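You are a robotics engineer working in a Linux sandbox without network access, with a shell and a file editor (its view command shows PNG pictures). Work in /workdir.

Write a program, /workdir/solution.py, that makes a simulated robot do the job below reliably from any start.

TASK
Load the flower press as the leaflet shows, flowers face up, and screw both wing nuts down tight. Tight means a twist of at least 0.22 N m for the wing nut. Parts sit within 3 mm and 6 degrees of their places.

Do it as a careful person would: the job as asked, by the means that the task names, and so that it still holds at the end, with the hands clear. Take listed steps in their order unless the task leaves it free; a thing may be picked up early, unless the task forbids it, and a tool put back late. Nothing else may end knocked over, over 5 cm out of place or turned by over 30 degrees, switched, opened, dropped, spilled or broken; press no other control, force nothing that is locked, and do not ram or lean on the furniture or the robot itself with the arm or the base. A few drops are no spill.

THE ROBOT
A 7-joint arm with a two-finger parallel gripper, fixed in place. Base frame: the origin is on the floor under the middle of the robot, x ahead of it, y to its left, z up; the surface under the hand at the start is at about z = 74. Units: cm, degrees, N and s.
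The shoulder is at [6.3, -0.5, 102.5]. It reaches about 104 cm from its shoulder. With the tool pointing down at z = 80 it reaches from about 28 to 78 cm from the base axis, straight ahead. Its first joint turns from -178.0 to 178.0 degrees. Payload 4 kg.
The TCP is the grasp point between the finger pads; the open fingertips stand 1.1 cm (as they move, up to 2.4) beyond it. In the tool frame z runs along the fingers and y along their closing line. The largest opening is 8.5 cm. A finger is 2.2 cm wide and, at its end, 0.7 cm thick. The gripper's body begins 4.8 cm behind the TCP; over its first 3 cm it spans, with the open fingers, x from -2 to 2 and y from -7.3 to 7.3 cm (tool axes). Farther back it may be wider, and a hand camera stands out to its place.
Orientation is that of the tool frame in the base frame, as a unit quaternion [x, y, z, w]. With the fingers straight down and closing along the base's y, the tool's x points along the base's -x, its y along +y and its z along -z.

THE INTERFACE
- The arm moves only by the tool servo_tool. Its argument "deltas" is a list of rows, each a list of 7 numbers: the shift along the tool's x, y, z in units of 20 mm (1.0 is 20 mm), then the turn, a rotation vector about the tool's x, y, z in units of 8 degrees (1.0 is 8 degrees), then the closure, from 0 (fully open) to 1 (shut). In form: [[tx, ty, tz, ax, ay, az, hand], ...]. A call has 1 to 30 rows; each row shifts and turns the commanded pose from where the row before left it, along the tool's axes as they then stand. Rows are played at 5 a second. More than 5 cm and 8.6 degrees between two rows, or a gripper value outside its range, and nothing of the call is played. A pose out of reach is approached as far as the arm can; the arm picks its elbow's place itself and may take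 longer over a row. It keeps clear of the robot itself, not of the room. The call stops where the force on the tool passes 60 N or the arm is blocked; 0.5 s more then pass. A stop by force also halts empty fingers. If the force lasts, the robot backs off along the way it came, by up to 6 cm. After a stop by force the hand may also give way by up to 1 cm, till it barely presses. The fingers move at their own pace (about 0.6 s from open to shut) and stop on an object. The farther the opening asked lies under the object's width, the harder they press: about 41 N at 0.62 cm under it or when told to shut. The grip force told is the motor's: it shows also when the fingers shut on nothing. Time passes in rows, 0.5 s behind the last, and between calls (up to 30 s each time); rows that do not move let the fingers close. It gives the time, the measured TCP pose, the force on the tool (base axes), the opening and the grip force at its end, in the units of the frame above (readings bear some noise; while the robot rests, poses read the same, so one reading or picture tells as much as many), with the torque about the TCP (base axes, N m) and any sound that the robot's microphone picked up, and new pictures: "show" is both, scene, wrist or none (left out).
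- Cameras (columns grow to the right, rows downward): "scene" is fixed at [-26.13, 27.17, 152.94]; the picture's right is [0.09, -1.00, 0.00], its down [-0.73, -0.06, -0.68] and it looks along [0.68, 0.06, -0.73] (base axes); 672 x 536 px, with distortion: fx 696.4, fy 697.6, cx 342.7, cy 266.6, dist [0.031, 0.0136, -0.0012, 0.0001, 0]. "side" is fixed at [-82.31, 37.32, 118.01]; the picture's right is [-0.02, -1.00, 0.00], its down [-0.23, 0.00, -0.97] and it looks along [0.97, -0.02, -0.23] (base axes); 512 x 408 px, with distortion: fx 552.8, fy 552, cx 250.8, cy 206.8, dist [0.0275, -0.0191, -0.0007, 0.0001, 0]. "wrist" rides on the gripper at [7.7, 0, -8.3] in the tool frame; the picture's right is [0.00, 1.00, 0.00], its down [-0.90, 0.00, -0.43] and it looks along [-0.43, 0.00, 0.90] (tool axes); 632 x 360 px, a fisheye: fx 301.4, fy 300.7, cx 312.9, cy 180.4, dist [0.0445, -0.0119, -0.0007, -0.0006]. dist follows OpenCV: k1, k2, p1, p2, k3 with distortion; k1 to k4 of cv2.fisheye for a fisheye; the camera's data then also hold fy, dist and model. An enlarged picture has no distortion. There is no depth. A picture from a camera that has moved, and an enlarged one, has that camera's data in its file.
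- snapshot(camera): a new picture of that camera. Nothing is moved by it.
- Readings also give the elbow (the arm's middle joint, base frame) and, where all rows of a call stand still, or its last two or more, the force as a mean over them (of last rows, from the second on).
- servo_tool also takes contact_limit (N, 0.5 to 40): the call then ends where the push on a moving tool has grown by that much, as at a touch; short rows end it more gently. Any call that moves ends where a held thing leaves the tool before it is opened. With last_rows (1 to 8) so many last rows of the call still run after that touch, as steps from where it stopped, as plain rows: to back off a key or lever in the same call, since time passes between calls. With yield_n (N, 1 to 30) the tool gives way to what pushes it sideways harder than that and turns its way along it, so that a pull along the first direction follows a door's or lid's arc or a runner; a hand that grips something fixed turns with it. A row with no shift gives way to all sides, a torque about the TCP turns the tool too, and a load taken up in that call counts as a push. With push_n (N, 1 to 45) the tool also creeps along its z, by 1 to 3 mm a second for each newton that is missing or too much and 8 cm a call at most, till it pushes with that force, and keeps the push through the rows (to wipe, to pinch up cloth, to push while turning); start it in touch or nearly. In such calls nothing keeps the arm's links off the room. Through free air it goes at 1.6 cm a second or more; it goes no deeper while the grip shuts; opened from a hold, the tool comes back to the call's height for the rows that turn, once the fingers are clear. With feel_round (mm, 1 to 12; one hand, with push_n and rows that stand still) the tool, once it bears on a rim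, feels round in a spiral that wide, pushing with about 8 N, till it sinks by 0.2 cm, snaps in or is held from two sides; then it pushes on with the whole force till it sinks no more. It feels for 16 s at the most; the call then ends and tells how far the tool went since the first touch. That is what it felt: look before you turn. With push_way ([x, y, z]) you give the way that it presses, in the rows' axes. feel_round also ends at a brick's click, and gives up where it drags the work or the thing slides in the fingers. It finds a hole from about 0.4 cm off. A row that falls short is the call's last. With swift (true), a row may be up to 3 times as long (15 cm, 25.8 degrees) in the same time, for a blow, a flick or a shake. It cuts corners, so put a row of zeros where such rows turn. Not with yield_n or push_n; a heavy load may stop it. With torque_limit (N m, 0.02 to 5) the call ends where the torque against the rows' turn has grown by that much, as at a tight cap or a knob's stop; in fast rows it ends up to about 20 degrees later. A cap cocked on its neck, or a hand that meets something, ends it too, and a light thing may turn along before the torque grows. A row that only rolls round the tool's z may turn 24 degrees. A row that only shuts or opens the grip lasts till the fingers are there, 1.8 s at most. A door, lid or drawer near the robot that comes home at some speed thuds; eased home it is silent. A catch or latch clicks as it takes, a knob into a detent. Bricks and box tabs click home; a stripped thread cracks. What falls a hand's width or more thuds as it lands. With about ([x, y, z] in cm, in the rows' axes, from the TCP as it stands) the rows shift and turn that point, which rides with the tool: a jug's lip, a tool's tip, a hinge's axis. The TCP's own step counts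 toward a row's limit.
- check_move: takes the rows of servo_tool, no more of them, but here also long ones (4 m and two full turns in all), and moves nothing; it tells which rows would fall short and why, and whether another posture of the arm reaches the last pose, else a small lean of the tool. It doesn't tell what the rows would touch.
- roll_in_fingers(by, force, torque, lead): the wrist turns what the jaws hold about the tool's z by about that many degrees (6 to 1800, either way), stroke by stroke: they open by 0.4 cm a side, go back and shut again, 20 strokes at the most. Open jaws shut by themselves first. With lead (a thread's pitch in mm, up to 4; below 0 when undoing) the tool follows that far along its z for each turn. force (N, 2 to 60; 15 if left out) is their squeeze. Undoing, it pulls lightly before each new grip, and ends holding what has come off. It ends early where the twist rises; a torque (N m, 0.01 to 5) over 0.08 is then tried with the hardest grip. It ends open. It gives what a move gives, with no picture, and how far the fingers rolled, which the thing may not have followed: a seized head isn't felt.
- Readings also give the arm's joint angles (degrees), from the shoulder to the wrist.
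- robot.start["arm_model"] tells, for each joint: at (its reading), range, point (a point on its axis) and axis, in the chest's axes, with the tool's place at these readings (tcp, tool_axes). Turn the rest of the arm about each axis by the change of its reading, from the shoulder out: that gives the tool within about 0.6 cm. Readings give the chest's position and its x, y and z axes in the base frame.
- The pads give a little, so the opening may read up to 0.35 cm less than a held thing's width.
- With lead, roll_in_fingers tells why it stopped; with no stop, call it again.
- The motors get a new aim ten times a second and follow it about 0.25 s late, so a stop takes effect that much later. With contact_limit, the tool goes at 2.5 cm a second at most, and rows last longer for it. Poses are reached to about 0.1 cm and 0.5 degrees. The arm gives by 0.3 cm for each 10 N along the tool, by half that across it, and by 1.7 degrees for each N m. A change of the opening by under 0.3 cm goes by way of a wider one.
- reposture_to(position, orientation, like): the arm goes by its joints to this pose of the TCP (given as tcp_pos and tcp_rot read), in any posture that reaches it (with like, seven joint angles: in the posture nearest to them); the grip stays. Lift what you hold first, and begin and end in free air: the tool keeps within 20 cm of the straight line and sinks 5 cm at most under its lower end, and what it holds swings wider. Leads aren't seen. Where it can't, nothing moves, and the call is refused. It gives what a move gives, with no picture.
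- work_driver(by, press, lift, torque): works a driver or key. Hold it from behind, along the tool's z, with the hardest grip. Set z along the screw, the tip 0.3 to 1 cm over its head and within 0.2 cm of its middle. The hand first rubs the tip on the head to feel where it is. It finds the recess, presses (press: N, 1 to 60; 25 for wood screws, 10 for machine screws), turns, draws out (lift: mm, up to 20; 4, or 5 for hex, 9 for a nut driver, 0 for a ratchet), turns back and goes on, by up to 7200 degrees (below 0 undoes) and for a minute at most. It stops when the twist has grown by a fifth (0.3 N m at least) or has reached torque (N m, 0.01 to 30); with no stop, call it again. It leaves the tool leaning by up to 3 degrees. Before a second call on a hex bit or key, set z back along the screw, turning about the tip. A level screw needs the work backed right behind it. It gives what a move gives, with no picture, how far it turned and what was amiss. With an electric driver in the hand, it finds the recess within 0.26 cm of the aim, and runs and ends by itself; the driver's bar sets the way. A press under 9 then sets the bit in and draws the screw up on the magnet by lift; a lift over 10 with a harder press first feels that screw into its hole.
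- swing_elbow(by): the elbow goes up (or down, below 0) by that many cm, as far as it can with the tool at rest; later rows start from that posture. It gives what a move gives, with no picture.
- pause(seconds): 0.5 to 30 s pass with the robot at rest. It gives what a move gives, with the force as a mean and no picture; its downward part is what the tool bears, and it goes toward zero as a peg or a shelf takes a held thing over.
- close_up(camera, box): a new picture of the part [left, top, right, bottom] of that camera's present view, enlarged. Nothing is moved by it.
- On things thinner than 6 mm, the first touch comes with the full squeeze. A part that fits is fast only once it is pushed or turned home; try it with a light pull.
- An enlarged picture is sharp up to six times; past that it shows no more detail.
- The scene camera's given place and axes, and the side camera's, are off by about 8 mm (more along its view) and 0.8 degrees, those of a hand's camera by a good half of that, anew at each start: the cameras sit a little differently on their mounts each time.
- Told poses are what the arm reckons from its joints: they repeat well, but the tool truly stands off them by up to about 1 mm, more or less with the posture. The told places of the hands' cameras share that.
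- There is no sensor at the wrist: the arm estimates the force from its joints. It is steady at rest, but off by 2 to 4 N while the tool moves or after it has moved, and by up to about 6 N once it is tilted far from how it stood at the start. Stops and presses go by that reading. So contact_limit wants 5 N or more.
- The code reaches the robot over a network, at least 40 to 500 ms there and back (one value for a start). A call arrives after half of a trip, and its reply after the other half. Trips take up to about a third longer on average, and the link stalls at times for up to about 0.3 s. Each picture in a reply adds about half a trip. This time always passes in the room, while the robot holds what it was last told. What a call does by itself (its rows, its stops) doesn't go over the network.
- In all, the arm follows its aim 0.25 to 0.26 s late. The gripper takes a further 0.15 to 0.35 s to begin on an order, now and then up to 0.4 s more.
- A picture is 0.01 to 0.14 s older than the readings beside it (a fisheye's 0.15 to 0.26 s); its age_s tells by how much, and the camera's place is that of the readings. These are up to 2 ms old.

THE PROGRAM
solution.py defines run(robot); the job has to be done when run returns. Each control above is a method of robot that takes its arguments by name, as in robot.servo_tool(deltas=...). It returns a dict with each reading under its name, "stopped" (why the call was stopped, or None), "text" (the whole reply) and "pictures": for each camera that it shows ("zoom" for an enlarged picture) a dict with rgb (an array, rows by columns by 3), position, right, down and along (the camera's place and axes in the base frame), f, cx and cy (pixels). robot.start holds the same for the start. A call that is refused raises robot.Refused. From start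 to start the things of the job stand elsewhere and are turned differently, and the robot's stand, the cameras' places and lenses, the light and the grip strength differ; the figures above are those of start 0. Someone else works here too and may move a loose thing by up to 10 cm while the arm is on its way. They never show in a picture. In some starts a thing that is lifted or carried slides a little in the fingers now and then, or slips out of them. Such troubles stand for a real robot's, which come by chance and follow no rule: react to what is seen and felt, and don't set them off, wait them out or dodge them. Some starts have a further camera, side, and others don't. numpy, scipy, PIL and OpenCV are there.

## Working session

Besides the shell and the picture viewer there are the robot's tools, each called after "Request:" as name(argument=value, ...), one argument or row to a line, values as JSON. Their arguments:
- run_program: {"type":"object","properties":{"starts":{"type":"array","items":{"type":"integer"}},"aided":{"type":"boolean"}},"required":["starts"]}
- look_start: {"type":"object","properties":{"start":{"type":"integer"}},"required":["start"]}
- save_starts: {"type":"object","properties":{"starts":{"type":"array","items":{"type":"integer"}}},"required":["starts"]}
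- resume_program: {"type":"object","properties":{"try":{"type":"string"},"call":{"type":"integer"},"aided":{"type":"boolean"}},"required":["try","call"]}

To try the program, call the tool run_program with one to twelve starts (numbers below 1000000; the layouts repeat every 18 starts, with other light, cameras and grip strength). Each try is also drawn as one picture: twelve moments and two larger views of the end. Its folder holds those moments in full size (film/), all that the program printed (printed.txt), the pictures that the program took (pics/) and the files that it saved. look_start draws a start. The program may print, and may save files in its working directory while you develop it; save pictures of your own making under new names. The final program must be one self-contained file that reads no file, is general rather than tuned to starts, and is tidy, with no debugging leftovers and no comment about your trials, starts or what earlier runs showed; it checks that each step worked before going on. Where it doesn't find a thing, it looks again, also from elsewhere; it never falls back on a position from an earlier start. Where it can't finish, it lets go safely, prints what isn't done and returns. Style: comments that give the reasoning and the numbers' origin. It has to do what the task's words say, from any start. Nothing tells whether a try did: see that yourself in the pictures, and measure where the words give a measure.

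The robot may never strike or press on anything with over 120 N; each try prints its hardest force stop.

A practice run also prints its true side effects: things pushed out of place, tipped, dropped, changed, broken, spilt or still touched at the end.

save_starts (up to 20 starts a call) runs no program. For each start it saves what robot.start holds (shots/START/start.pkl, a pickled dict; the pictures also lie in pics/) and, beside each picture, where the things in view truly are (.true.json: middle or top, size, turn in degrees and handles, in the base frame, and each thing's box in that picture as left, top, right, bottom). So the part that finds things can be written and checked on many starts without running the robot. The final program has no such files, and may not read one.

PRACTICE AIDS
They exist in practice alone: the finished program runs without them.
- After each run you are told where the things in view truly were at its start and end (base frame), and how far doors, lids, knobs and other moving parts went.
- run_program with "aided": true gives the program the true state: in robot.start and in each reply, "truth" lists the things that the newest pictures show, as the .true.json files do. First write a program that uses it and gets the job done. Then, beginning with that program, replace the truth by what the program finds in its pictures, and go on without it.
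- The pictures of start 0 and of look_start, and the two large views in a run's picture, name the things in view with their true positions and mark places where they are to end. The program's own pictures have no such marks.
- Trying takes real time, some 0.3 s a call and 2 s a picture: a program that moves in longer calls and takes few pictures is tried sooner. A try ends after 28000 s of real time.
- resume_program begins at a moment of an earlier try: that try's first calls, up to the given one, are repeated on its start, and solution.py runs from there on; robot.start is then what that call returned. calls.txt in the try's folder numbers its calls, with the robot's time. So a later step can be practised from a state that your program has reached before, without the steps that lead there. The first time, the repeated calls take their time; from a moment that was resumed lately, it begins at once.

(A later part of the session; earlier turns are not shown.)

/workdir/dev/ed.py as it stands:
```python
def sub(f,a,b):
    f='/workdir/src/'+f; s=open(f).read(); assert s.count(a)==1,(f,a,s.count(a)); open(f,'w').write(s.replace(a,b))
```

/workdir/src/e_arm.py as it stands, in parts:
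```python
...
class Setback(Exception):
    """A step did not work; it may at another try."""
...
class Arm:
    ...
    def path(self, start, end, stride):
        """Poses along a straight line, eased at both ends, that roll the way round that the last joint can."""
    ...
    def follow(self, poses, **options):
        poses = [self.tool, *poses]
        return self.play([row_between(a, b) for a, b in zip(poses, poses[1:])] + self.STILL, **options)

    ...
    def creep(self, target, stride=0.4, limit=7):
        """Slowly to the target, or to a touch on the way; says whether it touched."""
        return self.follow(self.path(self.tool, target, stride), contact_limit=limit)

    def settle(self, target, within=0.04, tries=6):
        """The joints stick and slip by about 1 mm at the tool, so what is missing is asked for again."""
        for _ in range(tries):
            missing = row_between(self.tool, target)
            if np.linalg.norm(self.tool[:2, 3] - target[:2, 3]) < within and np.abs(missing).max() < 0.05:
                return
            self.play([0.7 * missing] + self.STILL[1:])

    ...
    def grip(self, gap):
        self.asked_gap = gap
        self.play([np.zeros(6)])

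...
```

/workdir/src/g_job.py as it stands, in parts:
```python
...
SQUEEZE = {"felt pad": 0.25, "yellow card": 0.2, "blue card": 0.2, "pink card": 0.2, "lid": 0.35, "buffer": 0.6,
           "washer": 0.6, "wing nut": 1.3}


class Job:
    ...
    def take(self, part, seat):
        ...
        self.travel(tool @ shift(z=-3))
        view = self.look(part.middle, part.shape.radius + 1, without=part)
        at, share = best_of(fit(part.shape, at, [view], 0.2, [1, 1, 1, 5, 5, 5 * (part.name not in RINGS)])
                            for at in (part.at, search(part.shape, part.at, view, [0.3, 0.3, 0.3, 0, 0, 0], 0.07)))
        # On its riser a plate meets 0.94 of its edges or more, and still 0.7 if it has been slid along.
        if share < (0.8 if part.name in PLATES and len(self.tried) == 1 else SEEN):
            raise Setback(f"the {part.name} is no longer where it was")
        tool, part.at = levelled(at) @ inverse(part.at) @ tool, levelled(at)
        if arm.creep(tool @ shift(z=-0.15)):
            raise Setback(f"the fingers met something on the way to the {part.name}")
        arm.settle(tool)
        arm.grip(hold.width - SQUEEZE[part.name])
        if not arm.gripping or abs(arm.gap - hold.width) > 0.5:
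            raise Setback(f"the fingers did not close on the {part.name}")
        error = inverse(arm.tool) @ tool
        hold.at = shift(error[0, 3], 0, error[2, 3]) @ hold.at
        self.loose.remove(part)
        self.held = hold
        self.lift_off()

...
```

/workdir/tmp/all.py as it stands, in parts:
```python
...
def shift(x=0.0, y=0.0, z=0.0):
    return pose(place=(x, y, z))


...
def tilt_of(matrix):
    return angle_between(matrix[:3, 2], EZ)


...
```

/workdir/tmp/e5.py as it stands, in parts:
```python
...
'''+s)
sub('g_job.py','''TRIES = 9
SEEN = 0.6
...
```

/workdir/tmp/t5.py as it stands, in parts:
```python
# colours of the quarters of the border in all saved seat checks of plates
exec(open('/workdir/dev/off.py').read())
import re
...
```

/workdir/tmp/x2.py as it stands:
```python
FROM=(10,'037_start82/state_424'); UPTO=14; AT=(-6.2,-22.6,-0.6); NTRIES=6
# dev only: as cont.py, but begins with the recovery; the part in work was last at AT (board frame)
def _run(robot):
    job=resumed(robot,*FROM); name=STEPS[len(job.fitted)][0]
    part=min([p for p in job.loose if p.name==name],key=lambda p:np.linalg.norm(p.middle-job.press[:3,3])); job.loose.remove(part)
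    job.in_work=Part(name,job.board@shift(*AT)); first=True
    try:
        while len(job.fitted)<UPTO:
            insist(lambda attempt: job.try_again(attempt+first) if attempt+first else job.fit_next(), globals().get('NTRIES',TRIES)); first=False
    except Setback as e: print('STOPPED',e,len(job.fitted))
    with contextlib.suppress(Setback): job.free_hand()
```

```bash
cd /workdir; cat src/e_arm.py src/f_planning.py
```

```text
# ---------------------------------------------------------------- the arm

class Setback(Exception):
    """A step did not work; it may at another try."""


# A picture that shows nothing of what is expected may also leave a sum or a fit without a solution.
TROUBLES = (Setback, ValueError, ArithmeticError, IndexError, cv2.error)


class Arm:
    """Moves the tool to poses and takes close-ups with the hand camera."""
    STILL = [np.zeros(6)] * 3  # the arm creeps on for half a second, and a picture is 0.25 s older than its pose

    def __init__(self, robot):
        self.robot, self.reading = robot, robot.start
        self.lens = robot.start["pictures"]["wrist"]
        self.mount, self.white = NOMINAL_MOUNT, np.ones(3)
        self.told_mount, self.told_room = NOMINAL_MOUNT, np.eye(4)  # they turn a picture's data into the tool's pose
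        self.asked_gap = OPEN
        model = robot.start["arm_model"]
        points = np.array(model["point"] + [model["tcp"]]) + robot.start["chest position"]
        self.shoulder = np.append(points[0, :2], points[1, 2])
        self.upper_arm, self.forearm, self.hand = (np.linalg.norm(points[i + 2] - points[i]) for i in (1, 3, 5))

    @property
    def tool(self):
        return pose(Rotation.from_quat(self.reading["tcp_rot"]).as_matrix(), self.reading["tcp_pos"])

    @property
    def gap(self):
        return self.reading["finger_gap"]

    @property
    def gripping(self):
        """Empty fingers read under 0.7 N, unless they have shut on each other."""
        return self.reading["grip_force"] > 1 and self.gap > 0.12

    def posture(self, place, fingers):
        """With the elbow up: the tool's pose when the wrist is not rolled, and the forearm's axes."""
        out = place - self.hand * fingers - self.shoulder
        reach, sideways = np.linalg.norm(out), unit(np.cross(EZ, out))
        lift = np.arccos(np.clip((self.upper_arm ** 2 + reach ** 2 - self.forearm ** 2)
                                 / (2 * self.upper_arm * reach), -1, 1))
        along = unit(out - self.upper_arm * apply(turn(sideways, -np.degrees(lift)), unit(out)))
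        forearm = pose(np.column_stack([np.cross(along, sideways), -sideways, along]))
        return shift(*place) @ least_turn(along, fingers) @ forearm, forearm

    def roll(self, tool):
        """What the wrist's two rolling joints make together at this pose, clockwise about the tool's z."""
        return heading((inverse(self.posture(tool[:3, 3], tool[:3, 2])[0]) @ tool)[:3, 0])

    def drawn_in(self, tool):
        """The pose, shifted on the level as far as the elbow needs: it sets the wrist 24.3 to 73.5 cm out."""
        out = tool[:3, 3] - self.hand * tool[:3, 2] - self.shoulder
        limits = np.sqrt(np.maximum(np.array([25.6, self.upper_arm + self.forearm - 1.3]) ** 2 - out[2] ** 2, 18 ** 2))
        return shift(*unit(out[:2]) * np.clip(np.linalg.norm(out[:2]), *limits) - out[:2]) @ tool

    def at_height(self, tool, z):
        return self.drawn_in(shift(z=z - tool[2, 3]) @ tool)

    def reaches(self, tool, roll=150):
        """Whether the pose leaves room in the elbow, in the wrist's bend (up to 117) and in its roll (175)."""
        if distance(self.drawn_in(tool), tool) > 1e-6:
            return False
        fingers = tool[:3, 2] @ self.posture(tool[:3, 3], tool[:3, 2])[1][:3, :3]
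        bend, both = angle_between(fingers, EZ), self.roll(tool)
        first = wrap(heading(fingers), 180) if bend > 10 else 0  # the first of the two sets the way of the bend
        return bend < 108 and abs(both) < roll and abs(both - first) < roll

    def path(self, start, end, stride):
        """Poses along a straight line, eased at both ends, that roll the way round that the last joint can."""
        swing = Rotation.from_matrix(least_turn(start[:3, 2], end[:3, 2])[:3, :3]).as_rotvec()
        rolls = self.roll(start), self.roll(end)
        shares, poses = np.linspace(0, 1, 21), []

        def between(share):
            place = start[:3, 3] + share * (end[:3, 3] - start[:3, 3])
            fingers = Rotation.from_rotvec(share * swing).apply(start[:3, 2])
            tool = self.posture(place, fingers)[0] @ turn(EZ, rolls[0] + share * (rolls[1] - rolls[0]))
            return self.drawn_in(tool) if 0.001 < share < 0.999 and distance(start, end) > 6 else tool

        steps = np.array([row_between(between(a), between(b)) for a, b in zip(shares, shares[1:])])
        rows = np.maximum(np.linalg.norm(steps[:, :3], axis=1) * 2 / stride, np.linalg.norm(steps[:, 3:], axis=1))
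        rows = np.append(0, np.cumsum(rows + 1e-9))
        count = int(np.ceil(rows[-1])) + (rows[-1] > 2)
        lengths = np.array([0.5] + [1] * (count - 2) + [0.5] if count > 2 else [1] * count)
        for done in np.cumsum(lengths) / lengths.sum():
            poses.append(between(np.interp(done * rows[-1], rows, shares)))
        return poses

    def ask(self, control, **arguments):
        try:
            return getattr(self.robot, control)(**arguments)
        except self.robot.Refused as refusal:
            raise Setback(f"the robot refused a call ({refusal})") from refusal

    def play(self, rows, **options):
        """Plays rows of six numbers with the grip as it is asked; says whether they were cut short."""
        closure = float(np.clip(1 - self.asked_gap / OPEN, 0, 1))
        rows = [[*map(float, row), closure] for row in rows]
        for first in range(0, len(rows), 30):
            self.reading = self.ask("servo_tool", deltas=rows[first:first + 30], **options)
            if self.reading["stopped"]:
                return True
        return False

    def follow(self, poses, **options):
        poses = [self.tool, *poses]
        return self.play([row_between(a, b) for a, b in zip(poses, poses[1:])] + self.STILL, **options)

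    def go(self, *targets, stride=4.5):
        """Through free air, by way of these poses."""
        poses = [self.tool]
        for target in targets:
            poses += self.path(poses[-1], target, stride)
        self.follow(poses[1:])
        if distance(self.tool, targets[-1]) > 1 or angle_between(self.tool[:3, 0], targets[-1][:3, 0]) > 3:
            raise Setback(f"the arm stopped short ({self.reading['stopped']})")

    def stand_up(self):
        """Takes the posture that this class reckons with, if the elbow is out to the side or the wrist bent backward.

        The tool may swing widely as the posture changes, so it first rises over the leaflet's top.
        """
        for aside, (out, up) in itertools.product((0, 20, -20), ((38, 8), (30, 12), (46, 4))):
            if abs(self.reading["joint angles"][2]) > 50 or self.reading["joint angles"][5] < 0:
                way = heading(self.tool[:3, 3] - self.shoulder) + aside
                tool = pointing_down(self.shoulder + apply(turn(EZ, way), (out, 0, up)), way)
                if self.tool[2, 3] < self.shoulder[2] - 3:
                    start, way_up = self.tool, tool[:3, 3] - self.tool[:3, 3]
                    self.follow([shift(*share * way_up) @ start for share in np.linspace(0.05, 1, 20)])
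                with contextlib.suppress(Setback):
                    self.reading = self.ask("reposture_to", position=tool[:3, 3].tolist(),
                                            orientation=Rotation.from_matrix(tool[:3, :3]).as_quat().tolist(),
                                            like=[way, 15, 0, 85, 0, 80, 0])

    def creep(self, target, stride=0.4, limit=7):
        """Slowly to the target, or to a touch on the way; says whether it touched."""
        return self.follow(self.path(self.tool, target, stride), contact_limit=limit)

    def settle(self, target, within=0.04, tries=6):
        """The joints stick and slip by about 1 mm at the tool, so what is missing is asked for again."""
        for _ in range(tries):
            missing = row_between(self.tool, target)
            if np.linalg.norm(self.tool[:2, 3] - target[:2, 3]) < within and np.abs(missing).max() < 0.05:
                return
            self.play([0.7 * missing] + self.STILL[1:])

    def roll_by(self, degrees, step=22.5, **options):
        """Turns the tool about its own z, clockwise; says whether that was cut short."""
        count = int(np.ceil(abs(degrees) / step + 1e-9))
        return self.play([[0, 0, 0, 0, 0, degrees / count / 8]] * count, **options)

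    def grip(self, gap):
        self.asked_gap = gap
        self.play([np.zeros(6)])

    def look(self, point, radius):
        """A close-up of a ball of this radius round the point."""
        local = apply(inverse(self.tool @ self.mount), point)
        lens = np.array([[self.lens["f"], 0, self.lens["cx"]], [0, self.lens["fy"], self.lens["cy"]], [0, 0, 1]])
        pixel = cv2.fisheye.projectPoints(local[None, None], np.zeros(3), np.zeros(3), lens,
                                          np.asarray(self.lens["dist"], float))[0].ravel()
        size = np.array(self.lens["rgb"].shape[1::-1])
        half = max(40, self.lens["f"] * np.arctan(radius / np.linalg.norm(local)))
        pixel = np.clip(pixel, 0, size)
        corners = np.clip([pixel - half, pixel + half], 0, size)
        picture = self.ask("close_up", camera="wrist", box=corners.ravel().astype(int).tolist())["pictures"]["zoom"]
        return self.view({**picture, "tcp_pos": self.reading["tcp_pos"]})

    def view(self, picture):
        """A close-up as a View, with the camera's mount and colour cast as they are known by now."""
        tool = inverse(self.told_room) @ told_camera(picture) @ inverse(self.told_mount)
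        view = View({**picture, "rgb": picture["rgb"] / self.white}, tool @ self.mount, tool,
                    [solid.placed(tool) for solid in finger_solids(self.gap) + hand_solids(self.gap)[:4]])
        view.picture = picture
        return view

    def match_readings(self, views):
        """Makes the pictures' data agree with the tool's readings; returns the views anew.

        They differ by a shift that stays in the room and by one that rides with the tool, of up to 5 mm. Views
        straight down with several headings tell the two apart; what is vertical is taken to ride with the tool.
        """
        ways = np.vstack([np.hstack([np.eye(3, 2), view.tool[:3, :3]]) for view in views])
        misses = np.concatenate([view.tool[:3, 3] - view.picture["tcp_pos"] for view in views])
        shifts = np.linalg.lstsq(ways, misses, rcond=None)[0]
        self.told_room, self.told_mount = self.told_room @ shift(*shifts[:2]), shift(*shifts[2:]) @ self.told_mount
        return [self.view(view.picture) for view in views]


def row_between(a, b):
    """The step from pose a to pose b in servo_tool's units: 2 cm and 8 degrees."""
    step = inverse(a) @ b
    return np.append(step[:3, 3] / 2, np.degrees(Rotation.from_matrix(step[:3, :3]).as_rotvec()) / 8)


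# ---------------------------------------------------------------- keeping clear, and choosing a grasp

class Part:
    def __init__(self, name, at):
        self.name, self.at, self.shape = name, at, SHAPES[name]

    @property
    def middle(self):
        return apply(self.at, self.shape.middle)

    @property
    def solids(self):
        return [solid.placed(self.at) for solid in self.shape.solids]


@functools.lru_cache(maxsize=None)
def hand_points(*gaps):
    """Points on the fingers' ends (close together) and on the rest of the hand, at each of these openings."""
    return (np.vstack([solid.skin(0.25) for gap in gaps for solid in finger_solids(gap)]),
            np.vstack([solid.skin(1.0) for solid in hand_solids(max(gaps)) + hand_solids(min(gaps))[:2]]))


class Ground:
    """How high things stand over each millimetre of the board and of the table round it."""
    CELL, HALF = 0.1, 50

    def __init__(self, board, solids):
        self.to_board, self.maps = inverse(board), {}
        self.heights = np.full((round(2 * self.HALF / self.CELL) + 1,) * 2, -BOARD_THICK, np.float32)
        for solid in solids:
            solid = solid.placed(self.to_board)
            (left, right), (top, bottom) = self.cells(np.array([solid.corners.min(axis=0), solid.corners.max(axis=0)]))
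            columns, rows = np.meshgrid(np.arange(left, right + 1), np.arange(top, bottom + 1))
            feet = raised(np.column_stack([columns.ravel(), rows.ravel()]) * self.CELL - self.HALF, 0)
            enter, leave = solid.crossing(feet, feet + EZ)
            self.heights[rows, columns] = np.maximum(self.heights[rows, columns],
                                                     np.where(enter < leave, leave, -np.inf).reshape(rows.shape))

    def cells(self, points):
        return np.clip(np.rint((points[:, :2] + self.HALF) / self.CELL).astype(int), 0, len(self.heights) - 1).T

    def lifts(self, at, points, berth):
        """How far each point, set at this pose, must rise to be over all that stands within berth cm of it."""
        if berth not in self.maps:
            size = 2 * round(berth / self.CELL) + 1
            self.maps[berth] = cv2.dilate(self.heights, cv2.getStructuringElement(cv2.MORPH_ELLIPSE, (size, size)))
        points = apply(self.to_board @ at, points)
        columns, rows = self.cells(points)
        return self.maps[berth][rows, columns] - points[:, 2]

    def lift(self, at, points, berth):
        return float(self.lifts(at, points, berth).max())

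    def hand_lift(self, tool, *gaps):
        """The fingers' ends may come within 1 mm of things; the rest of the hand, less well known, within 4."""
        fingers, rest = hand_points(*gaps)
        return max(self.lift(tool, fingers, 0.1), self.lift(tool, rest, 0.4) + 0.4)


class Hold:
    """A part in the hand: its pose in the tool frame, its width there, and the opening that frees it."""

    def __init__(self, name, at, width, opening):
        self.name, self.at, self.width, self.opening, self.shape = name, at, width, opening, SHAPES[name]

    def tool(self, at):
        """The tool's pose that puts the part at this one."""
        return at @ inverse(self.at)

    def lift(self, ground, at):
        return ground.hand_lift(self.tool(at), self.width, self.opening)

    def resting(self, lean):
        """The part's attitude when it is set upright but for so many degrees, by which the hand leans less."""
        return turn(unit(np.cross(self.at[2, :3], -EZ)), lean)

    def lean_left(self):
        """The least tilt at which the part gets near a flat surface before the hand does; None if it would topple.

        A nut falls back on its foot from 45 degrees, and a ring from 67; the limits leave 20 degrees of that.
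        """
        fingers, rest = hand_points(self.width, self.opening)
        for lean in range(0, 25 if self.name == "wing nut" else 49, 8):
            tool, foot = self.tool(self.resting(lean)), apply(self.resting(lean), self.shape.corners)[:, 2].min()
            lowest = min(apply(tool, fingers)[:, 2].min(), apply(tool, rest)[:, 2].min() - 0.9)
            if lowest > foot - self.drop and angle_between(tool[:3, 2], -EZ) < 56:
                return lean
        return None

    @property
    def drop(self):
        """From how high the part may be let go: a nut must not bounce over."""
        return 0.3 if self.name == "wing nut" else 0.7


def jaws(part):
    """The ways to take a part, in its frame.

    Each is (closing direction, width, where the pads bear: that line's middle and half its height, how far the
    fingertips should pass that middle, a cost).
    """
    name, up = part.name, part.at[2, :3]
    if name == "wing nut":
        ways = [(EY, 2 * HUB_RADIUS, 0.4 * EZ, 0.4, 0.25, 0), (EX, WING_SPAN, 1.35 * EZ, 0.24, 0.8, 0.9)]
        if abs(up[2]) < 0.3 and 0.1 < abs(up[0]) < 0.45:
            # On its side, with one wing raised, it is taken on the level; the lower wing's edge has to be passed.
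            ways.append((unit(np.cross(up, EZ)), np.abs(up[:2]) @ (WING_THICK, WING_SPAN),
                         1.35 * EZ - (abs(up[0]) * WING_SPAN - WING_THICK) / 2 * up, 0.24, 0.3, 0.9))
        if abs(up[1]) > 0.8:
            # On its side and close to something, it may have to be taken askew: by a wing's tip and the other's flank.
            rim = np.array([(side * x, 0, z) for x, z in WING for side in (-1, 1)])
            for skew in (-45, -30, -15, 15, 30, 45):
                way = unit(np.cross(up, np.cross(apply(turn(EY, skew), EX), up)))
                a, b = rim[(rim @ way).argmin()], rim[(rim @ way).argmax()]
                ways.append((way, (b - a) @ way, (a + b) / 2 - abs((b - a) @ up) / 2 * up,
                             abs((b - a) @ np.cross(way, up)) / 2, 0.4, 4))
        return ways
    half = THICKNESS[name] / 2
    if name in PLATES:
        # Taking it off its middle, or askew, brings a far plate within reach. Askew, it is narrower between the
        # pads, and its lower edge is the one that the fingertips have to pass.
        closings = {skew: apply(turn(EX, skew), EY) for skew in range(-28, 29, 4)}
        places = (0, -1.6, 1.6, -3.2, 3.2, -4.8, 4.8, -6.4, 6.4)
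        ways = [(way, np.abs(way) @ (0, 5, 2 * half),
                 apply(shift(x, 0, half) @ turn(EX, skew), -2.5 * abs(way[2]) * EZ),
                 half, half + 0.4, abs(x) / 6 + abs(skew) / 8) for x in places for skew, way in closings.items()]
        # One that stands on a long edge is pinched at the other.
        return ways + [(EZ, 2 * half, np.array([x, 2.5 * np.sign(up[1]), half]), 0, 1.2, abs(x) / 6 + 1)
                       for x in places if abs(up[1]) > 0.75]
    ways = [(apply(turn(EZ, angle), EX), 2 * RING_RADIUS, half * EZ, half, 0.3 if name == "buffer" else 0.35, 0)
            for angle in range(0, 180, 15)]
    return ways + [(EZ, 2 * half, half * EZ, 0, 0.55, 1.5)]


def attitudes(part, closing):
    """Tool axes that close along this direction of the part: square to the part, and leaning in steps."""
    for y in (part.at[:3, :3] @ closing, -part.at[:3, :3] @ closing):
        if abs(y[2]) < 0.65:
            down, square = (unit(way - (way @ y) * y) for way in (-EZ, -part.at[:3, 2]))
            for z in [square] + [apply(turn(y, lean), down) for lean in range(-56, 57, 7)]:
                if z @ down > 0.4:
                    yield pose(np.column_stack([np.cross(y, z), y, z]))


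def pad_places(name, line, axis, depth):
    """Where the middle of the gripped line may lie on the pads, as (cost, way off their middle, way from their end).

    line and the part's axis are given in the tool's axes.
    """
    depths = np.arange(depth, 0.17 if name == "washer" else -0.2, -0.05)
    for aside, deep in itertools.product((0, -0.35, 0.35, -0.7, 0.7, -0.85, 0.85, -0.95, 0.95), depths):
        # How well the pads cover the line: a point of it counts in full from 3 mm inside their edge.
        cover = np.clip(np.minimum(deep - line[:, 2], 1.1 - np.abs(line[:, 0] + aside)) / 0.3, 0, 1).mean()
        if cover > 0.15:
            yield 2 * (1 - cover) + abs(aside) + depth - deep, aside, deep
    # The pads' ends ride up on a washer that lies flat, but their corners catch it if they lean by 35 degrees
    # or more. With the camera uppermost it is then in full view.
    if name == "washer" and 0.55 < axis[0] < 0.7:
        yield 5.3 - 6 * axis[0], 0.06 * axis[0] - 1.1, -0.06 * axis[2]


def choose_grasp(part, arm, ground, next_step):
    """The best Hold on the part that the arm reaches and that keeps the hand clear, with the tool's pose; or None.

    next_step(hold) tells what it costs to go on from that hold; it is never below 0.
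    """
    options = []
    for closing, width, middle, half, depth, cost in jaws(part):
        for attitude in attitudes(part, closing):
            tool = shift(*apply(part.at, middle)) @ attitude
            if arm.reaches(tool @ shift(z=-2)):
                cost_here = (cost + (angle_between(tool[:3, 2], -EZ) / 45) ** 2 + (arm.roll(tool) / 300) ** 2
                             + angle_between(tool[:3, 2], -part.at[:3, 2]) / 200
                             + angle_between(tool[:3, 0], arm.tool[:3, 0]) / 1000)
                options.append((cost_here, tool, width, np.outer(np.linspace(-half, half, 5), part.at[:3, 2]), depth))
    best, best_cost = None, np.inf
    for cost, centred, width, line, depth in sorted(options, key=lambda option: option[0]):
        if cost >= best_cost:
            break
        places = pad_places(part.name, line @ centred[:3, :3], part.at[:3, 2] @ centred[:3, :3], depth)
        shifts = [(extra + (spare < 1) / 2, aside, deep, spare)
                  for extra, aside, deep in places for spare in (1.1, 0.6)]
        room = {}  # how deep the fingers can go at each place and opening, as far as is known
        for extra, aside, deep, spare in sorted(shifts):
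            if cost + extra >= best_cost:
                break
            if deep > room.get((aside, spare), np.inf):
                continue
            tool, gaps = centred @ shift(-aside, 0, deep - fingertip(width)), (width, width + spare)
            lift = ground.hand_lift(tool, *gaps)
            if lift > -0.02:
                room[aside, spare] = deep - lift
                continue
            if arm.reaches(tool) and ground.hand_lift(tool @ shift(z=-3), *gaps) < 0:
                extra += 0.4 * (ground.hand_lift(tool, width + spare + 1) > 0)  # room behind the fingers is better
                # The fingertips are rounded, so a shallow grip uses up the room that is left under them.
                tool = tool @ shift(z=float(np.clip(0.3 - deep, 0, 0.15)))
                hold = Hold(part.name, inverse(tool) @ part.at, *gaps)
                if hold.at[2, 2] > 0 and part.name in ("buffer", "washer"):  # either face of a ring may be its top
                    part_flipped = shift(z=THICKNESS[part.name]) @ turn(EX, 180)
                    hold.at = hold.at @ part_flipped
                total = cost + extra + next_step(hold)
                if total < best_cost:
                    best, best_cost = (hold, tool), total
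            break
    return best
```

```bash
cd /workdir; cp -r src tmp/src_038pre; cat > tmp/e.py <<'EOF'
import sys; sys.path.insert(0,'/workdir/dev')
from ed import sub
sub('g_job.py', '''        if arm.creep(tool @ shift(z=-0.15)):
            raise Setback(f"the fingers met something on the way to the {part.name}")
        arm.settle(tool)
        arm.grip(hold.width - SQUEEZE[part.name])
''', '''        in_the_air = arm.reading["contact_force"][2]
        if arm.creep(tool @ shift(z=-0.15)):
            raise Setback(f"the fingers met something on the way to the {part.name}")
        arm.settle(tool)
        # Fingertips that press on the ground close with a jerk. The reading is good to 3 N; 10 N are 0.3 cm of give.
        push = arm.reading["contact_force"][2] - in_the_air
        if push > 6:
            arm.follow([shift(z=0.02 * (push - 3)) @ arm.tool])
        # A toppled nut is held by its edges only, and would spring from a hard grip.
        toppled = part.name == "wing nut" and tilt_of(part.at) > 60
        arm.grip(hold.width - (LIGHT_SQUEEZE if toppled else SQUEEZE[part.name]))
''')
sub('g_job.py', '''           "washer": 0.6, "wing nut": 1.3}
''', '''           "washer": 0.6, "wing nut": 1.3}
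LIGHT_SQUEEZE = 0.3
''')
EOF
python tmp/e.py; cat dev/cont2.py; cat dev/exp.sh; cat dev/cont.py; cat dev/g.sh; cat dev/c.sh; ls runs | tail -20
```

```text
# dev only: as cont.py, but begins with the recovery; the part in work was last at AT (board frame)
def _run(robot):
    job=resumed(robot,*FROM); name=STEPS[len(job.fitted)][0]
    part=min([p for p in job.loose if p.name==name],key=lambda p:np.linalg.norm(p.middle-job.press[:3,3])); job.loose.remove(part)
    job.in_work=Part(name,job.board@shift(*AT)); first=True
    try:
        while len(job.fitted)<UPTO:
            insist(lambda attempt: job.try_again(attempt+first) if attempt+first else job.fit_next(), globals().get('NTRIES',TRIES)); first=False
    except Setback as e: print('STOPPED',e,len(job.fitted))
    with contextlib.suppress(Setback): job.free_hand()
#!/bin/bash
# experiment: all sources + tracing + the given script
cd /workdir; cat src/*.py dev/vis.py dev/trace.py $1 > solution.py; python3 -m py_compile solution.py
# dev only: goes on with the job from a saved state (FROM = (start, 'run/state_N')), up to step UPTO
def _run(robot):
    job=resumed(robot,*FROM)
    try:
        while len(job.fitted)<globals().get('UPTO',14): insist(lambda attempt: job.try_again(attempt) if attempt else job.fit_next(), globals().get('NTRIES',TRIES))
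    except Setback as e: print('STOPPED',e,len(job.fitted))
    with contextlib.suppress(Setback): job.free_hand()
#!/bin/bash
# g.sh run regex [width]: filtered, compacted trace
grep -E "$2" /workdir/runs/$1/trace.txt | sed -e 's/  */ /g; s/\[ /[/g; s/ \]/]/g; s/PRINT Trying again/--/; s/ cpu.*//' | sed -E 's/([0-9]\.[0-9][0-9])[0-9]+/\1/g; s/(yaw -?[0-9]+)\.[0-9]+/\1/g; s/(tilt -?[0-9]+)\.[0-9]+/\1/g' | cut -c1-${3:-160}
#!/bin/bash
# c.sh run from to [width]: very compact trace
awk -v a="#$2 " -v b="#$3 " 'index($0,a){f=1} f{print} index($0,b){exit}' /workdir/runs/$1/trace.txt | grep -v "look r\|FIT.*best_pose\|^>>" | sed -e 's/  */ /g; s/\[ /[/g; s/ \]/]/g; s/\[.mean force.*//; s/ T\[[^]]*\]//; s/ j\[[^]]*\]//; s/ t[0-9.]* / /; s/; the commanded.*//; s/.push_way.: \[[^]]*\]//' | sed -E 's/([0-9]\.[0-9][0-9])[0-9]+/\1/g' | cut -c1-${4:-150}
034_start70
034_start71
034_start72
035_start71
036_start71
037_start62
037_start73
037_start74
037_start75
037_start76
037_start77
037_start78
037_start79
037_start80
037_start81
037_start82
037_start83
038_start62
039_start82
040_start82
```

```bash
cd /workdir; sed -i 's/tilt_of(part.at) > 60$/tilt_of(part.at) > 75/' src/g_job.py; grep -n "toppled" src/g_job.py; (echo "FROM=(10,'037_start82/state_424'); UPTO=14; AT=(-6.2,-22.6,-0.6); NTRIES=6"; cat dev/cont2.py) > tmp/x2.py; dev/exp.sh tmp/x2.py; echo ok
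```

```text
359:        # A toppled nut is held by its edges only, and would spring from a hard grip.
360:        toppled = part.name == "wing nut" and tilt_of(part.at) > 75
361:        arm.grip(hold.width - (LIGHT_SQUEEZE if toppled else SQUEEZE[part.name]))
ok
```

Request:
resume_program(
  try="037_start82",
  call=431,
)

```text
start 82: the program ran to its end; ended at 1377 s after 166 calls; force stops 0; side effects: none; picture: runs/041_start82/film.png
truly, at the start (base frame, cm): felt pad middle [17.8, 53.2, 76.2], turned -45.0 degrees; yellow flower card middle [55.3, 27.0, 76.1], turned -45.0 degrees; felt pad middle [23.5, 58.8, 76.2], turned -45.0 degrees; blue flower card middle [49.6, 21.4, 76.1], turned -45.0 degrees; felt pad middle [29.1, 64.5, 76.2], turned -45.0 degrees; pink flower card middle [61.0, 32.7, 76.1], turned -45.0 degrees; felt pad middle [34.8, 70.1, 76.2], turned -45.0 degrees; press lid middle [66.6, 38.3, 76.5], turned -45.0 degrees; rubber buffer middle [40.0, 37.2, 75.6], turned 58.0 degrees; washer middle [37.6, 45.1, 76.2], turned 135.0 degrees; rubber buffer middle [35.9, 48.4, 75.6], turned -167.0 degrees; washer middle [41.6, 41.2, 76.2], turned 135.0 degrees; wing nut middle [39.5, 26.4, 76.1], turned -109.0 degrees; wing nut middle [25.2, 38.0, 74.5], turned -67.0 degrees; press base middle [46.3, 49.9, 78.5], turned -45.0 degrees; press board middle [49.9, 53.4, 75.1], turned -45.0 degrees
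truly, at the end (base frame, cm): felt pad middle [46.3, 49.8, 78.9], turned -45.0 degrees; yellow flower card middle [46.3, 49.9, 77.1], turned -44.0 degrees; felt pad middle [46.3, 49.9, 78.2], turned -44.0 degrees; blue flower card middle [46.3, 49.9, 77.8], turned -44.0 degrees; felt pad middle [46.4, 49.9, 76.8], turned -45.0 degrees; pink flower card middle [46.3, 49.8, 78.5], turned -45.0 degrees; felt pad middle [46.4, 49.9, 77.5], turned -44.0 degrees; press lid middle [46.3, 49.8, 79.6], turned -45.0 degrees; rubber buffer middle [50.6, 45.7, 80.5], turned 67.0 degrees; washer middle [42.1, 54.0, 81.0], turned 121.0 degrees; rubber buffer middle [42.1, 54.0, 80.5], turned -158.0 degrees; washer middle [50.6, 45.7, 81.0], turned 143.0 degrees; wing nut middle [42.2, 54.0, 82.0], turned -42.0 degrees; wing nut middle [24.8, 38.7, 74.5], turned -117.0 degrees; press base middle [46.4, 49.9, 78.5], turned -45.0 degrees; press board middle [49.9, 53.4, 75.1], turned -45.0 degrees
#39 Trying again: the wing nut has slipped from the fingers.
#69 Trying again: the fingers did not close on the wing nut.
#93 Trying again: there was no room to take the wing nut.
#117 Trying again: there was no room to take the wing nut.
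#141 Trying again: there was no room to take the wing nut.
#165 STOPPED there was no room to take the wing nut 13
#166 end cpu 40
```

```bash
cd /workdir; dev/c.sh 037_start82 422 433 230; echo; ls runs | grep -E "start(10|28|46|64)$"; grep -n "GRASP\|grasp" runs/034_start64/trace.txt | tail -8 | cut -c1-250
```

```text
 #422 grip n=1 p[42.2, 54.05, 83.68] F[0.1, 0.1, -0.6] gap 4.52 0.1 
FIT 145 find_nut wing nut share 0.90 at [-5.85 0.06 5.87] yaw -176.76 tilt 0.37 moved [-0.02 0.02 0.07] [0.4 0. 2.7]
FIT 146 find_nut wing nut share 0.92 at [-5.85 0.06 5.87] yaw -176.77 tilt 0.38 moved [0.05 -0.09 -0.13] [0.4 0. 0.6]
 #424 follow n=4 p[42.21, 54.1, 87.75] F[0.4, -0.2, -0.5] gap 4.56 0.0 
GRASP wing nut w 3.44 open 4.54 tool [-7.05 -24.68 1.03] yaw 67.15 tilt 124.00 roll 87 in hand [0.32 0. 2.67] yaw 90.00 tilt 119.48 next 2.5
 #425 grip n=1 p[42.21, 54.09, 87.71] F[0.6, -0.5, -0.2] gap 4.56 0.0 
 #426 follow n=20 p[21.69, 36.35, 77.69] F[0.8, 3.1, -0.1] gap 4.52 0.0 
FIT 147 take wing nut share 0.73 at [-6.26 -22.59 -0.12] yaw -22.89 tilt 116.20 moved [-0.15 -0.03 0.06] [-0.3 0.2 2.9]
FIT 148 take wing nut share 0.86 at [-6.23 -22.60 -0.08] yaw -19.26 tilt 117.49 moved [-0.00 -0.00 0.10] [1. -0.4 -6.2]
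 #428 follow n=11 {'contact_limit': 7} p[23.68, 37.05, 76.34] F[-0.1, 2.7, -1.0] gap 4.56 0.1 
 #429 settle n=3 p[23.8, 37.08, 76.25] F[0.6, 3.2, -0.6] gap 4.56 0.1 
 #430 grip n=1 p[23.87, 37.01, 76.37] F[0.4, 0.2, 3.4] gap 2.15 0.0 
!! take: the fingers did not close on the wing nut
!! fit_next: the fingers did not close on the wing nut
PRINT Trying again: the fingers did not close on the wing nut.
 #431 follow n=13 p[21.68, 37.13, 89.93] F[1.1, 1.6, -1.3] gap 2.11 0.1 
 #432 grip n=1 p[21.66, 37.1, 89.92] F[0.9, 3.0, -0.3] gap 8.46 0.1 
 #433 follow n=14 p[49.3, 44.3, 88.8] F[-1.6, -1.0, -0.3] gap 8.46 0.1 

005_start10
019_start10
020_start10
032_start46
034_start64
385:GRASP lid w 5.00 open 6.10 tool [22.473  6.153  2.503] yaw -179.78 tilt 180.00 roll -103 in hand [-0.     0.     1.695] yaw 180.00 tilt 180.00 next 0.0
421:GRASP buffer w 1.91 open 3.01 tool [-6.227 -8.421  2.451] yaw 165.03 tilt 180.00 roll -62 in hand [-0.    -0.     2.509] yaw 120.00 tilt 180.00 next 0.0
459:GRASP buffer w 1.91 open 3.01 tool [  4.543 -13.398   2.432] yaw 135.03 tilt 180.00 roll -43 in hand [ 0.    -0.     2.509] yaw 90.00 tilt 180.00 next 0.0
492:GRASP washer w 1.91 open 3.01 tool [-2.735 -9.499  3.015] yaw 135.04 tilt 180.00 roll -35 in hand [-0.     0.     2.159] yaw 90.00 tilt 180.00 next 0.0
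531:GRASP washer w 1.91 open 3.01 tool [ 2.847 -9.502  3.016] yaw 135.04 tilt 180.00 roll -41 in hand [0.    0.    2.159] yaw 90.00 tilt 180.00 next 0.0
569:GRASP wing nut w 1.33 open 2.43 tool [ 11.734 -21.434   2.423] yaw 116.36 tilt 180.00 roll -33 in hand [0.   0.   2.52] yaw -0.00 tilt 180.00 next 0.0
682:GRASP wing nut w 3.44 open 4.54 tool [ -7.058 -24.697   0.975] yaw 68.30 tilt 124.00 roll 87 in hand [ 0.224 -0.     2.675] yaw 90.00 tilt 119.56 next 2.5
719:GRASP wing nut w 1.33 open 2.43 tool [  0.079 -13.982   2.443] yaw 52.40 tilt 180.00 roll 45 in hand [ 0.   -0.    2.52] yaw -0.00 tilt 180.00 next 0.0
```

```bash
cd /workdir; dev/c.sh 041_start82 28 70 200
```

```text
 #28 follow n=16 p[24.76, 38.58, 79.1] F[0.1, 0.3, -0.8] gap 4.21 0.0 
FIT 8 take wing nut share 0.86 at [-6.50 -21.93 -0.46] yaw -34.91 tilt 98.07 moved [-0.07 -0.11 -0.05] [0.1 0.1 1.3]
FIT 9 take wing nut share 0.87 at [-6.50 -21.93 -0.46] yaw -34.91 tilt 98.07 moved [0.02 0.00 0.08] [0.1 0.1 1.3]
 #30 follow n=12 {'contact_limit': 7} p[24.66, 38.48, 76.36] F[-0.9, 0.1, 0.9] gap 4.21 0.1 
 #31 settle n=3 p[24.71, 38.44, 76.27] F[1.4, -0.1, 1.8] gap 4.25 0.2 
 #32 settle n=3 p[24.64, 38.53, 76.24] F[2.1, -1.1, 4.0] gap 4.25 0.4 
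 #33 settle n=3 p[24.65, 38.53, 76.23] F[1.5, 0.4, 6.2] gap 4.29 1.0 
 #34 settle n=3 p[24.65, 38.54, 76.22] F[1.3, 0.5, 6.0] gap 4.29 0.8 
 #35 settle n=3 p[24.65, 38.53, 76.21] F[1.1, 1.4, 7.4] gap 4.29 1.2 
 #36 settle n=3 p[24.62, 38.57, 76.21] F[-0.2, 2.0, 9.7] gap 4.33 1.5 
 #37 follow n=4 p[24.67, 38.51, 76.24] F[0.4, 0.9, 8.0] gap 4.29 1.4 
 #38 grip n=1 p[24.41, 38.72, 76.39] F[-2.8, 4.9, 8.9] gap 2.89 3.3 
 #39 follow n=5 p[24.58, 38.31, 77.4] F[1.2, -0.6, -1.4] gap 2.77 0.0 
!! take: the wing nut has slipped from the fingers
!! fit_next: the wing nut has slipped from the fingers
!! try_again: the wing nut has slipped from the fingers
PRINT Trying again: the wing nut has slipped from the fingers.
 #40 follow n=12 p[24.6, 38.41, 90.11] F[-0.4, -1.0, -2.2] gap 2.77 0.1 
 #41 grip n=1 p[24.6, 38.4, 90.11] F[-0.6, -0.8, -2.1] gap 8.5 0.0 
 #42 follow n=16 p[52.09, 44.52, 88.78] F[-0.7, -0.1, -0.4] gap 8.5 0.1 
 #44 follow n=6 p[52.1, 44.53, 91.26] F[-0.8, 0.8, -0.7] gap 8.5 0.0 
 #45 grip n=1 p[52.1, 44.53, 91.26] F[-1.0, 1.1, -1.1] gap 8.5 0.2 
 #46 follow n=16 p[41.4, 39.26, 98.17] F[1.0, 0.6, -0.2] gap 8.5 0.1 
 #48 follow n=16 p[49.88, 32.17, 98.1] F[-0.6, 0.3, -1.2] gap 8.5 0.0 
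 #50 follow n=16 p[53.33, 24.32, 98.08] F[-0.1, 0.2, -1.6] gap 8.5 0.0 
 #52 follow n=16 p[54.18, 27.87, 98.01] F[-0.1, -1.0, -0.6] gap 8.5 0.1 
 #54 follow n=11 p[34.28, 47.65, 98.17] F[0.5, -0.8, -0.6] gap 8.5 0.1 
 #56 follow n=16 p[26.56, 51.18, 98.19] F[0.2, -0.4, 0.0] gap 8.5 0.1 
 #58 follow n=16 p[30.08, 52.02, 98.02] F[-0.6, -0.4, -0.2] gap 8.5 0.1 
 #60 follow n=12 p[20.97, 36.07, 83.02] F[0.4, 0.2, 0.0] gap 8.5 0.1 
 #62 follow n=5 p[27.74, 34.26, 82.82] F[-0.1, -0.7, -0.3] gap 8.5 0.1 
GRASP wing nut w 2.87 open 3.97 tool [-7.63 -23.64 1.14] yaw 69.14 tilt 180.00 roll 41 in hand [1.34 0.79 1.35] yaw 131.49 tilt 62.73 next 10.0
 #64 grip n=1 p[27.73, 34.27, 82.83] F[0.3, 0.0, -1.1] gap 4.06 0.0 
 #65 follow n=11 p[24.32, 38.58, 79.24] F[-0.7, -0.5, -0.5] gap 4.06 0.0 
FIT 16 take wing nut share 0.91 at [-6.44 -22.74 -0.16] yaw -62.39 tilt 117.13 moved [-0.06 -0.02 0.04] [-0.1 0.1 0.2]
FIT 17 take wing nut share 0.89 at [-6.44 -22.74 -0.15] yaw -62.40 tilt 117.13 moved [-0.06 -0.02 -0.11] [-0.1 0.1 0.3]
 #67 follow n=11 {'contact_limit': 7} p[24.17, 38.46, 76.41] F[-1.6, 0.3, 0.3] gap 4.06 0.1 
 #68 settle n=3 p[24.17, 38.48, 76.34] F[-0.6, -0.2, 0.3] gap 4.06 0.0 
 #69 grip n=1 p[24.18, 38.49, 76.39] F[0.1, -0.3, 1.8] gap 2.65 0.0 
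!! take: the fingers did not close on the wing nut
!! fit_next: the fingers did not close on the wing nut
!! try_again: the fingers did not close on the wing nut
PRINT Trying again: the fingers did not close on the wing nut.
 #70 follow n=12 p[24.1, 38.47, 90.02] F[-0.3, -0.7, -1.3] gap 2.65 0.1 
```

```bash
cd /workdir; cat src/b_models.py; dev/c.sh 034_start64 $(grep -n "GRASP wing nut w 3.44" -A1 runs/034_start64/trace.txt | tail -1 | sed -E 's/.*#([0-9]+).*/\1/') 9999 200 | head -12;  grep "GRASP wing nut w 3.44" -A12 runs/032_start46/trace.txt | sed -e 's/  */ /g' | cut -c1-170
```

```text
# ---------------------------------------------------------------- the kit, as measured in close-ups
# Each part's frame is in the middle of its underside, with z up through its hole or holes.

STUD_X = 5.9            # the studs, and the holes of all plates, are this far from the middle
STUD_TOP, BASE_THICK = 6.7, 1.4
HUB_RADIUS, HUB_HEIGHT, WING_SPAN, WING_THICK = 0.663, 0.805, 3.44, 0.27
RING_RADIUS = 0.955     # buffers and washers alike
WING = [(0.5, 0.12), (1.19, 0.42), (1.71, 1.12), (1.72, 1.59), (1.39, 1.83), (0.96, 1.68), (0.5, 0.7)]
THICKNESS = {"felt pad": 0.4, "yellow card": 0.27, "blue card": 0.27, "pink card": 0.27, "lid": 1.0,
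             "buffer": 0.8, "washer": 0.2}


def plate_shape(thickness):
    rims = [(x, z, 0.375, way) for x in (-STUD_X, STUD_X) for z, way in ((0, -1), (thickness, 1))]
    return Shape([box(-7.5, 7.5, -2.5, 2.5, 0, thickness)], rims, 0.4)


def ring_shape(thickness, use=None):
    return Shape([Prism(circle(RING_RADIUS), 0, thickness)], [(0, 0, 0.33, -1), (0, thickness, 0.33, 1)],
                 0.15, use=use)


SHAPES = {name: plate_shape(THICKNESS[name]) for name in ("felt pad", "yellow card", "blue card", "pink card", "lid")}
SHAPES["buffer"] = ring_shape(THICKNESS["buffer"])
SHAPES["washer"] = ring_shape(THICKNESS["washer"], use=lambda p: p[2] > 0.19)  # its wall mirrors the wood
SHAPES["wing nut"] = Shape(
    [Prism(circle(HUB_RADIUS), 0, HUB_HEIGHT)]
    + [Prism(WING, -WING_THICK / 2, WING_THICK / 2, turn(EZ, a) @ turn(EX, 90)) for a in (0, 180)],
    [(0, 0, 0.33, -1), (0, HUB_HEIGHT, 0.33, 1)], 0.11)

PLATES, RINGS = ("felt pad", "yellow card", "blue card", "pink card", "lid"), ("buffer", "washer")
SMALL = (*RINGS, "wing nut")
# Log red/green and log green/blue, both less the grey felt's, and the share of the face that has a pattern.
LOOKS = {"felt pad": (0, 0, 0), "yellow card": (0.07, 0.45, 0.1), "blue card": (-0.2, -0.12, 0.1),
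         "pink card": (0.17, -0.03, 0.1), "lid": (0.08, 0.16, 0.05)}


def stud_shape(places):
    """Studs in the press's frame: M6, chamfered to a 4 mm flat. Their upper 1 cm shows over a full stack."""
    return Shape([Prism(circle(0.301, (x, 0)), STUD_TOP - 1, STUD_TOP - 0.11) for x in places],
                 [(x, STUD_TOP, 0.2, 1) for x in places], 0.06, use=lambda p: p[2] > STUD_TOP - 0.99)


STUDS, STUD = stud_shape((-STUD_X, STUD_X)), stud_shape((0,))
PRESS = [box(-7.5, 7.5, -2.5, 2.5, 0, BASE_THICK),
         *[Prism(circle(0.3, (x, 0), 8), 0, STUD_TOP) for x in (-STUD_X, STUD_X)]]

# The board's frame is on its face under the middle of the press, x along the press, y away from the robot.
TABLE_TOP, BOARD_THICK, RISER_HEIGHT = 74.0, 1.2, 0.8
RISER = (-5.1, 5.1, -1.35, 1.35)  # the outline of each of the blocks that the plates wait on
RISERS = [(x, y) for x in (-22.5, 22.5) for y in (-17.8, -9.8, -1.8, 6.2)]
LEAFLET_Y = 12.4
LEAFLET = box(-21.4, 21.4, 0, 0.3, 0, 31, shift(y=LEAFLET_Y) @ turn(EX, -25))
BOARD = [box(-35, 35, -21.5, 31.5, -BOARD_THICK, 0), LEAFLET,
         box(-5.2, 5.2, -3.4, 3.4, 0, 0.7), box(-8.3, 8.3, -1.6, 1.6, 0, 0.7),              # the fences round the press
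         *[box(*RISER, 0, RISER_HEIGHT, shift(x, y)) for x, y in RISERS],
         *[Prism(circle(0.65, (x, -9.5), 8), 0, 1.05) for x in (-2.8, 2.8)],                # the washers' posts
         *[Prism(circle(0.3, (side * x, y), 8), 0, 0.45) for x, y in ((4.6, -16.6), (8.6, -9.6)) for side in (-1, 1)]]


# ---------------------------------------------------------------- the hand, in the tool frame

OPEN = 8.5
# The hand camera as the robot's description gives it; its true mount is found by calibration.
NOMINAL_MOUNT = shift(7.69, 0, -8.3) @ turn(EY, -25.45) @ turn(EZ, 90)
ACROSS = turn(EZ, 90) @ turn(EX, 90)  # for outlines that are drawn in the tool's y and z


def fingertip(gap):
    """How far the fingertips stand beyond the TCP: they swing on 5.7 cm links (checked by touching the board)."""
    return np.sqrt(5.715 ** 2 - (gap / 2 - 0.6) ** 2) - 3.295


def fingertip_shape(gap):
    """The pads' front end edges as the hand camera sees them: rounding makes them look 0.3 cm short."""
    end = fingertip(gap) - 0.31
    pads = [box(-1.1, 1.1, gap / 2, gap / 2 + 0.65, end - 3.4, end, turn(EZ, a)) for a in (0, 180)]
    return Shape(pads, [], 0.04, use=lambda p: p[0] > 1.09 and p[2] > end - 0.01 and 0.1 < abs(p[1]) - gap / 2 < 0.55)


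def finger_solids(gap):
    """The two pads and the fingers' ends behind them."""
    tip, inner = fingertip(gap), gap / 2
    back = [(inner + 0.2, tip - 4.5), (inner + 2.3, tip - 4.5), (inner + 1.4, tip - 1.2), (inner + 0.75, tip - 0.9),
            (inner + 0.2, tip - 0.9)]
    finger = [box(-1.1, 1.1, inner, inner + 0.72, tip - 3.75, tip), Prism(back, -0.8, 0.8, ACROSS)]
    return finger + [solid.placed(turn(EZ, 180)) for solid in finger]


def hand_solids(gap):
    """The rest, as the side camera shows it: links, palm, wrist, camera, plug, and the arm's own sensor."""
    tip, inner = fingertip(gap), gap / 2
    links = Prism([(0.8, -10.5), (7.3, -9), (7.3, -7), (inner + 2.6, tip - 3.8), (inner + 0.3, tip - 3.8), (0.8, -8)],
                  -1.95, 1.95, ACROSS)
    return [links, links.placed(turn(EZ, 180)), box(-2, 2, -3, 3, -10.5, -4.8),
            Prism(circle(4.2, corners=10), -35, -10.5), box(4, 10.4, -1.7, 1.7, -13, -8.9),
            box(-5.1, -2.7, -1.7, 1.7, -13.2, -9), box(3.5, 8.7, -4.7, 4.7, -17.7, -14.7)]
 #394 grip n=1 p[42.06, 54.11, 87.6] F[0.4, 1.1, 1.0] gap 4.51 0.1 
 #395 follow n=21 p[21.61, 36.43, 77.75] F[0.8, 0.6, -0.1] gap 4.51 0.0 
FIT 189 take wing nut share 0.69 at [-6.24 -22.52 -0.22] yaw -23.31 tilt 116.30 moved [-0.04 0.04 0.11] [-0.1 -0. 2.8]
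FIT 190 take wing nut share 0.70 at [-6.24 -22.52 -0.22] yaw -23.43 tilt 116.38 moved [-0.04 -0.02 0.17] [-0.1 -0. 3.1]
 #397 follow n=11 {'contact_limit': 7} p[23.64, 37.52, 76.36] F[-0.1, -1.6, 0.0] gap 4.51 0.0 
 #398 settle n=3 p[23.71, 37.45, 76.31] F[-0.4, -0.7, 1.0] gap 4.56 0.4 
 #399 settle n=3 p[23.71, 37.45, 76.31] F[-0.3, -0.6, 1.1] gap 4.56 0.2 
 #400 settle n=3 p[23.76, 37.46, 76.3] F[-2.2, -1.6, 2.9] gap 4.56 0.3 
 #401 settle n=3 p[23.77, 37.5, 76.28] F[-1.9, -1.9, 3.1] gap 4.56 0.0 
 #402 grip n=1 p[23.7, 37.7, 76.32] F[-2.8, 0.3, 3.9] gap 3.43 41.9 
 #403 follow n=5 p[23.87, 37.53, 77.61] F[-1.9, 0.2, -0.9] gap 3.43 41.9 
 #404 follow n=22 p[35.94, 41.62, 79.65] F[0.5, 0.1, 1.8] gap 3.43 42.2 
GRASP wing nut w 3.44 open 4.54 tool [ -7.067 -24.751 1.057] yaw 67.34 tilt 124.00 roll 88 in hand [0.225 0. 2.674] yaw 90.00 tilt 119.50 next 2.5
 #396 t754.0 grip n=1 p[42.08, 54.17, 87.65] F[-1.4, 1.3, -0.7] T[0.01, -0.18, -0.01] gap 4.56 0.0 j[-59, 48, 51, 85, 43] ['mean force: [-1.42, 1.23, -0.64]']
 #397 t759.1 follow n=20 p[21.43, 36.36, 77.74] F[-1.2, 0.1, 0.9] T[-0.08, -0.06, -0.1] gap 4.56 0.1 j[60, 138, 13, -12, -112] ['mean force: [-1.48, 0.08, 0.71]']
 #398 look r=2.8526332610638296
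FIT 194 take wing nut share 0.79 at [ -6.233 -22.53 -0.073] yaw -21.07 tilt 116.64 moved [0.004 0.063 0.179] [ 0.1 0.2 -2. ]
FIT 195 take wing nut share 0.80 at [ -6.231 -22.524 -0.086] yaw -21.31 tilt 116.66 moved [-0.078 -0.048 0.259] [ 0.2 0.2 -1.5]
 #399 t762.5 follow n=12 {'contact_limit': 7} p[23.77, 37.24, 76.4] F[-2.5, 0.4, 0.7] T[-0.17, 0.03, -0.29] gap 4.56 0.0 j[60, 139, 11, -20, -111] ['mean force: [-2.55, 0
 #400 t763.8 settle n=3 p[23.82, 37.37, 76.26] F[-1.8, 0.7, 1.2] T[-0.19, 0.09, -0.2] gap 4.56 0.0 j[60, 139, 11, -21, -111] ['mean force: [-1.72, 0.58, 1.45]']
 #401 t765.0 settle n=3 p[23.81, 37.38, 76.26] F[-2.0, 1.0, 1.0] T[-0.27, -0.02, -0.4] gap 4.56 0.1 j[60, 138, 11, -20, -111] ['mean force: [-1.85, 1.14, 1.25]']
 #402 t766.2 settle n=3 p[23.82, 37.26, 76.24] F[-2.4, 1.5, 1.0] T[-0.26, -0.25, -0.47] gap 4.56 0.1 j[60, 138, 11, -19, -111] ['mean force: [-2.42, 1.37, 0.92]']
 #403 t767.5 settle n=3 p[23.87, 37.31, 76.22] F[-2.9, 0.8, 0.4] T[-0.04, -0.15, -0.48] gap 4.56 0.0 j[60, 139, 11, -20, -111] ['mean force: [-2.69, 0.7, 0.41]']
 #404 t768.7 settle n=3 p[23.8, 37.35, 76.23] F[-2.8, 0.0, 0.5] T[-0.1, -0.12, -0.36] gap 4.56 0.1 j[60, 139, 11, -21, -111] ['mean force: [-2.78, 0.21, 0.83]']
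 #405 t770.0 settle n=3 p[23.9, 37.35, 76.24] F[-2.4, 0.4, -0.5] T[-0.17, -0.18, -0.3] gap 4.56 0.1 j[60, 139, 11, -20, -111] ['mean force: [-2.61, 0.19, -0.15]']
```

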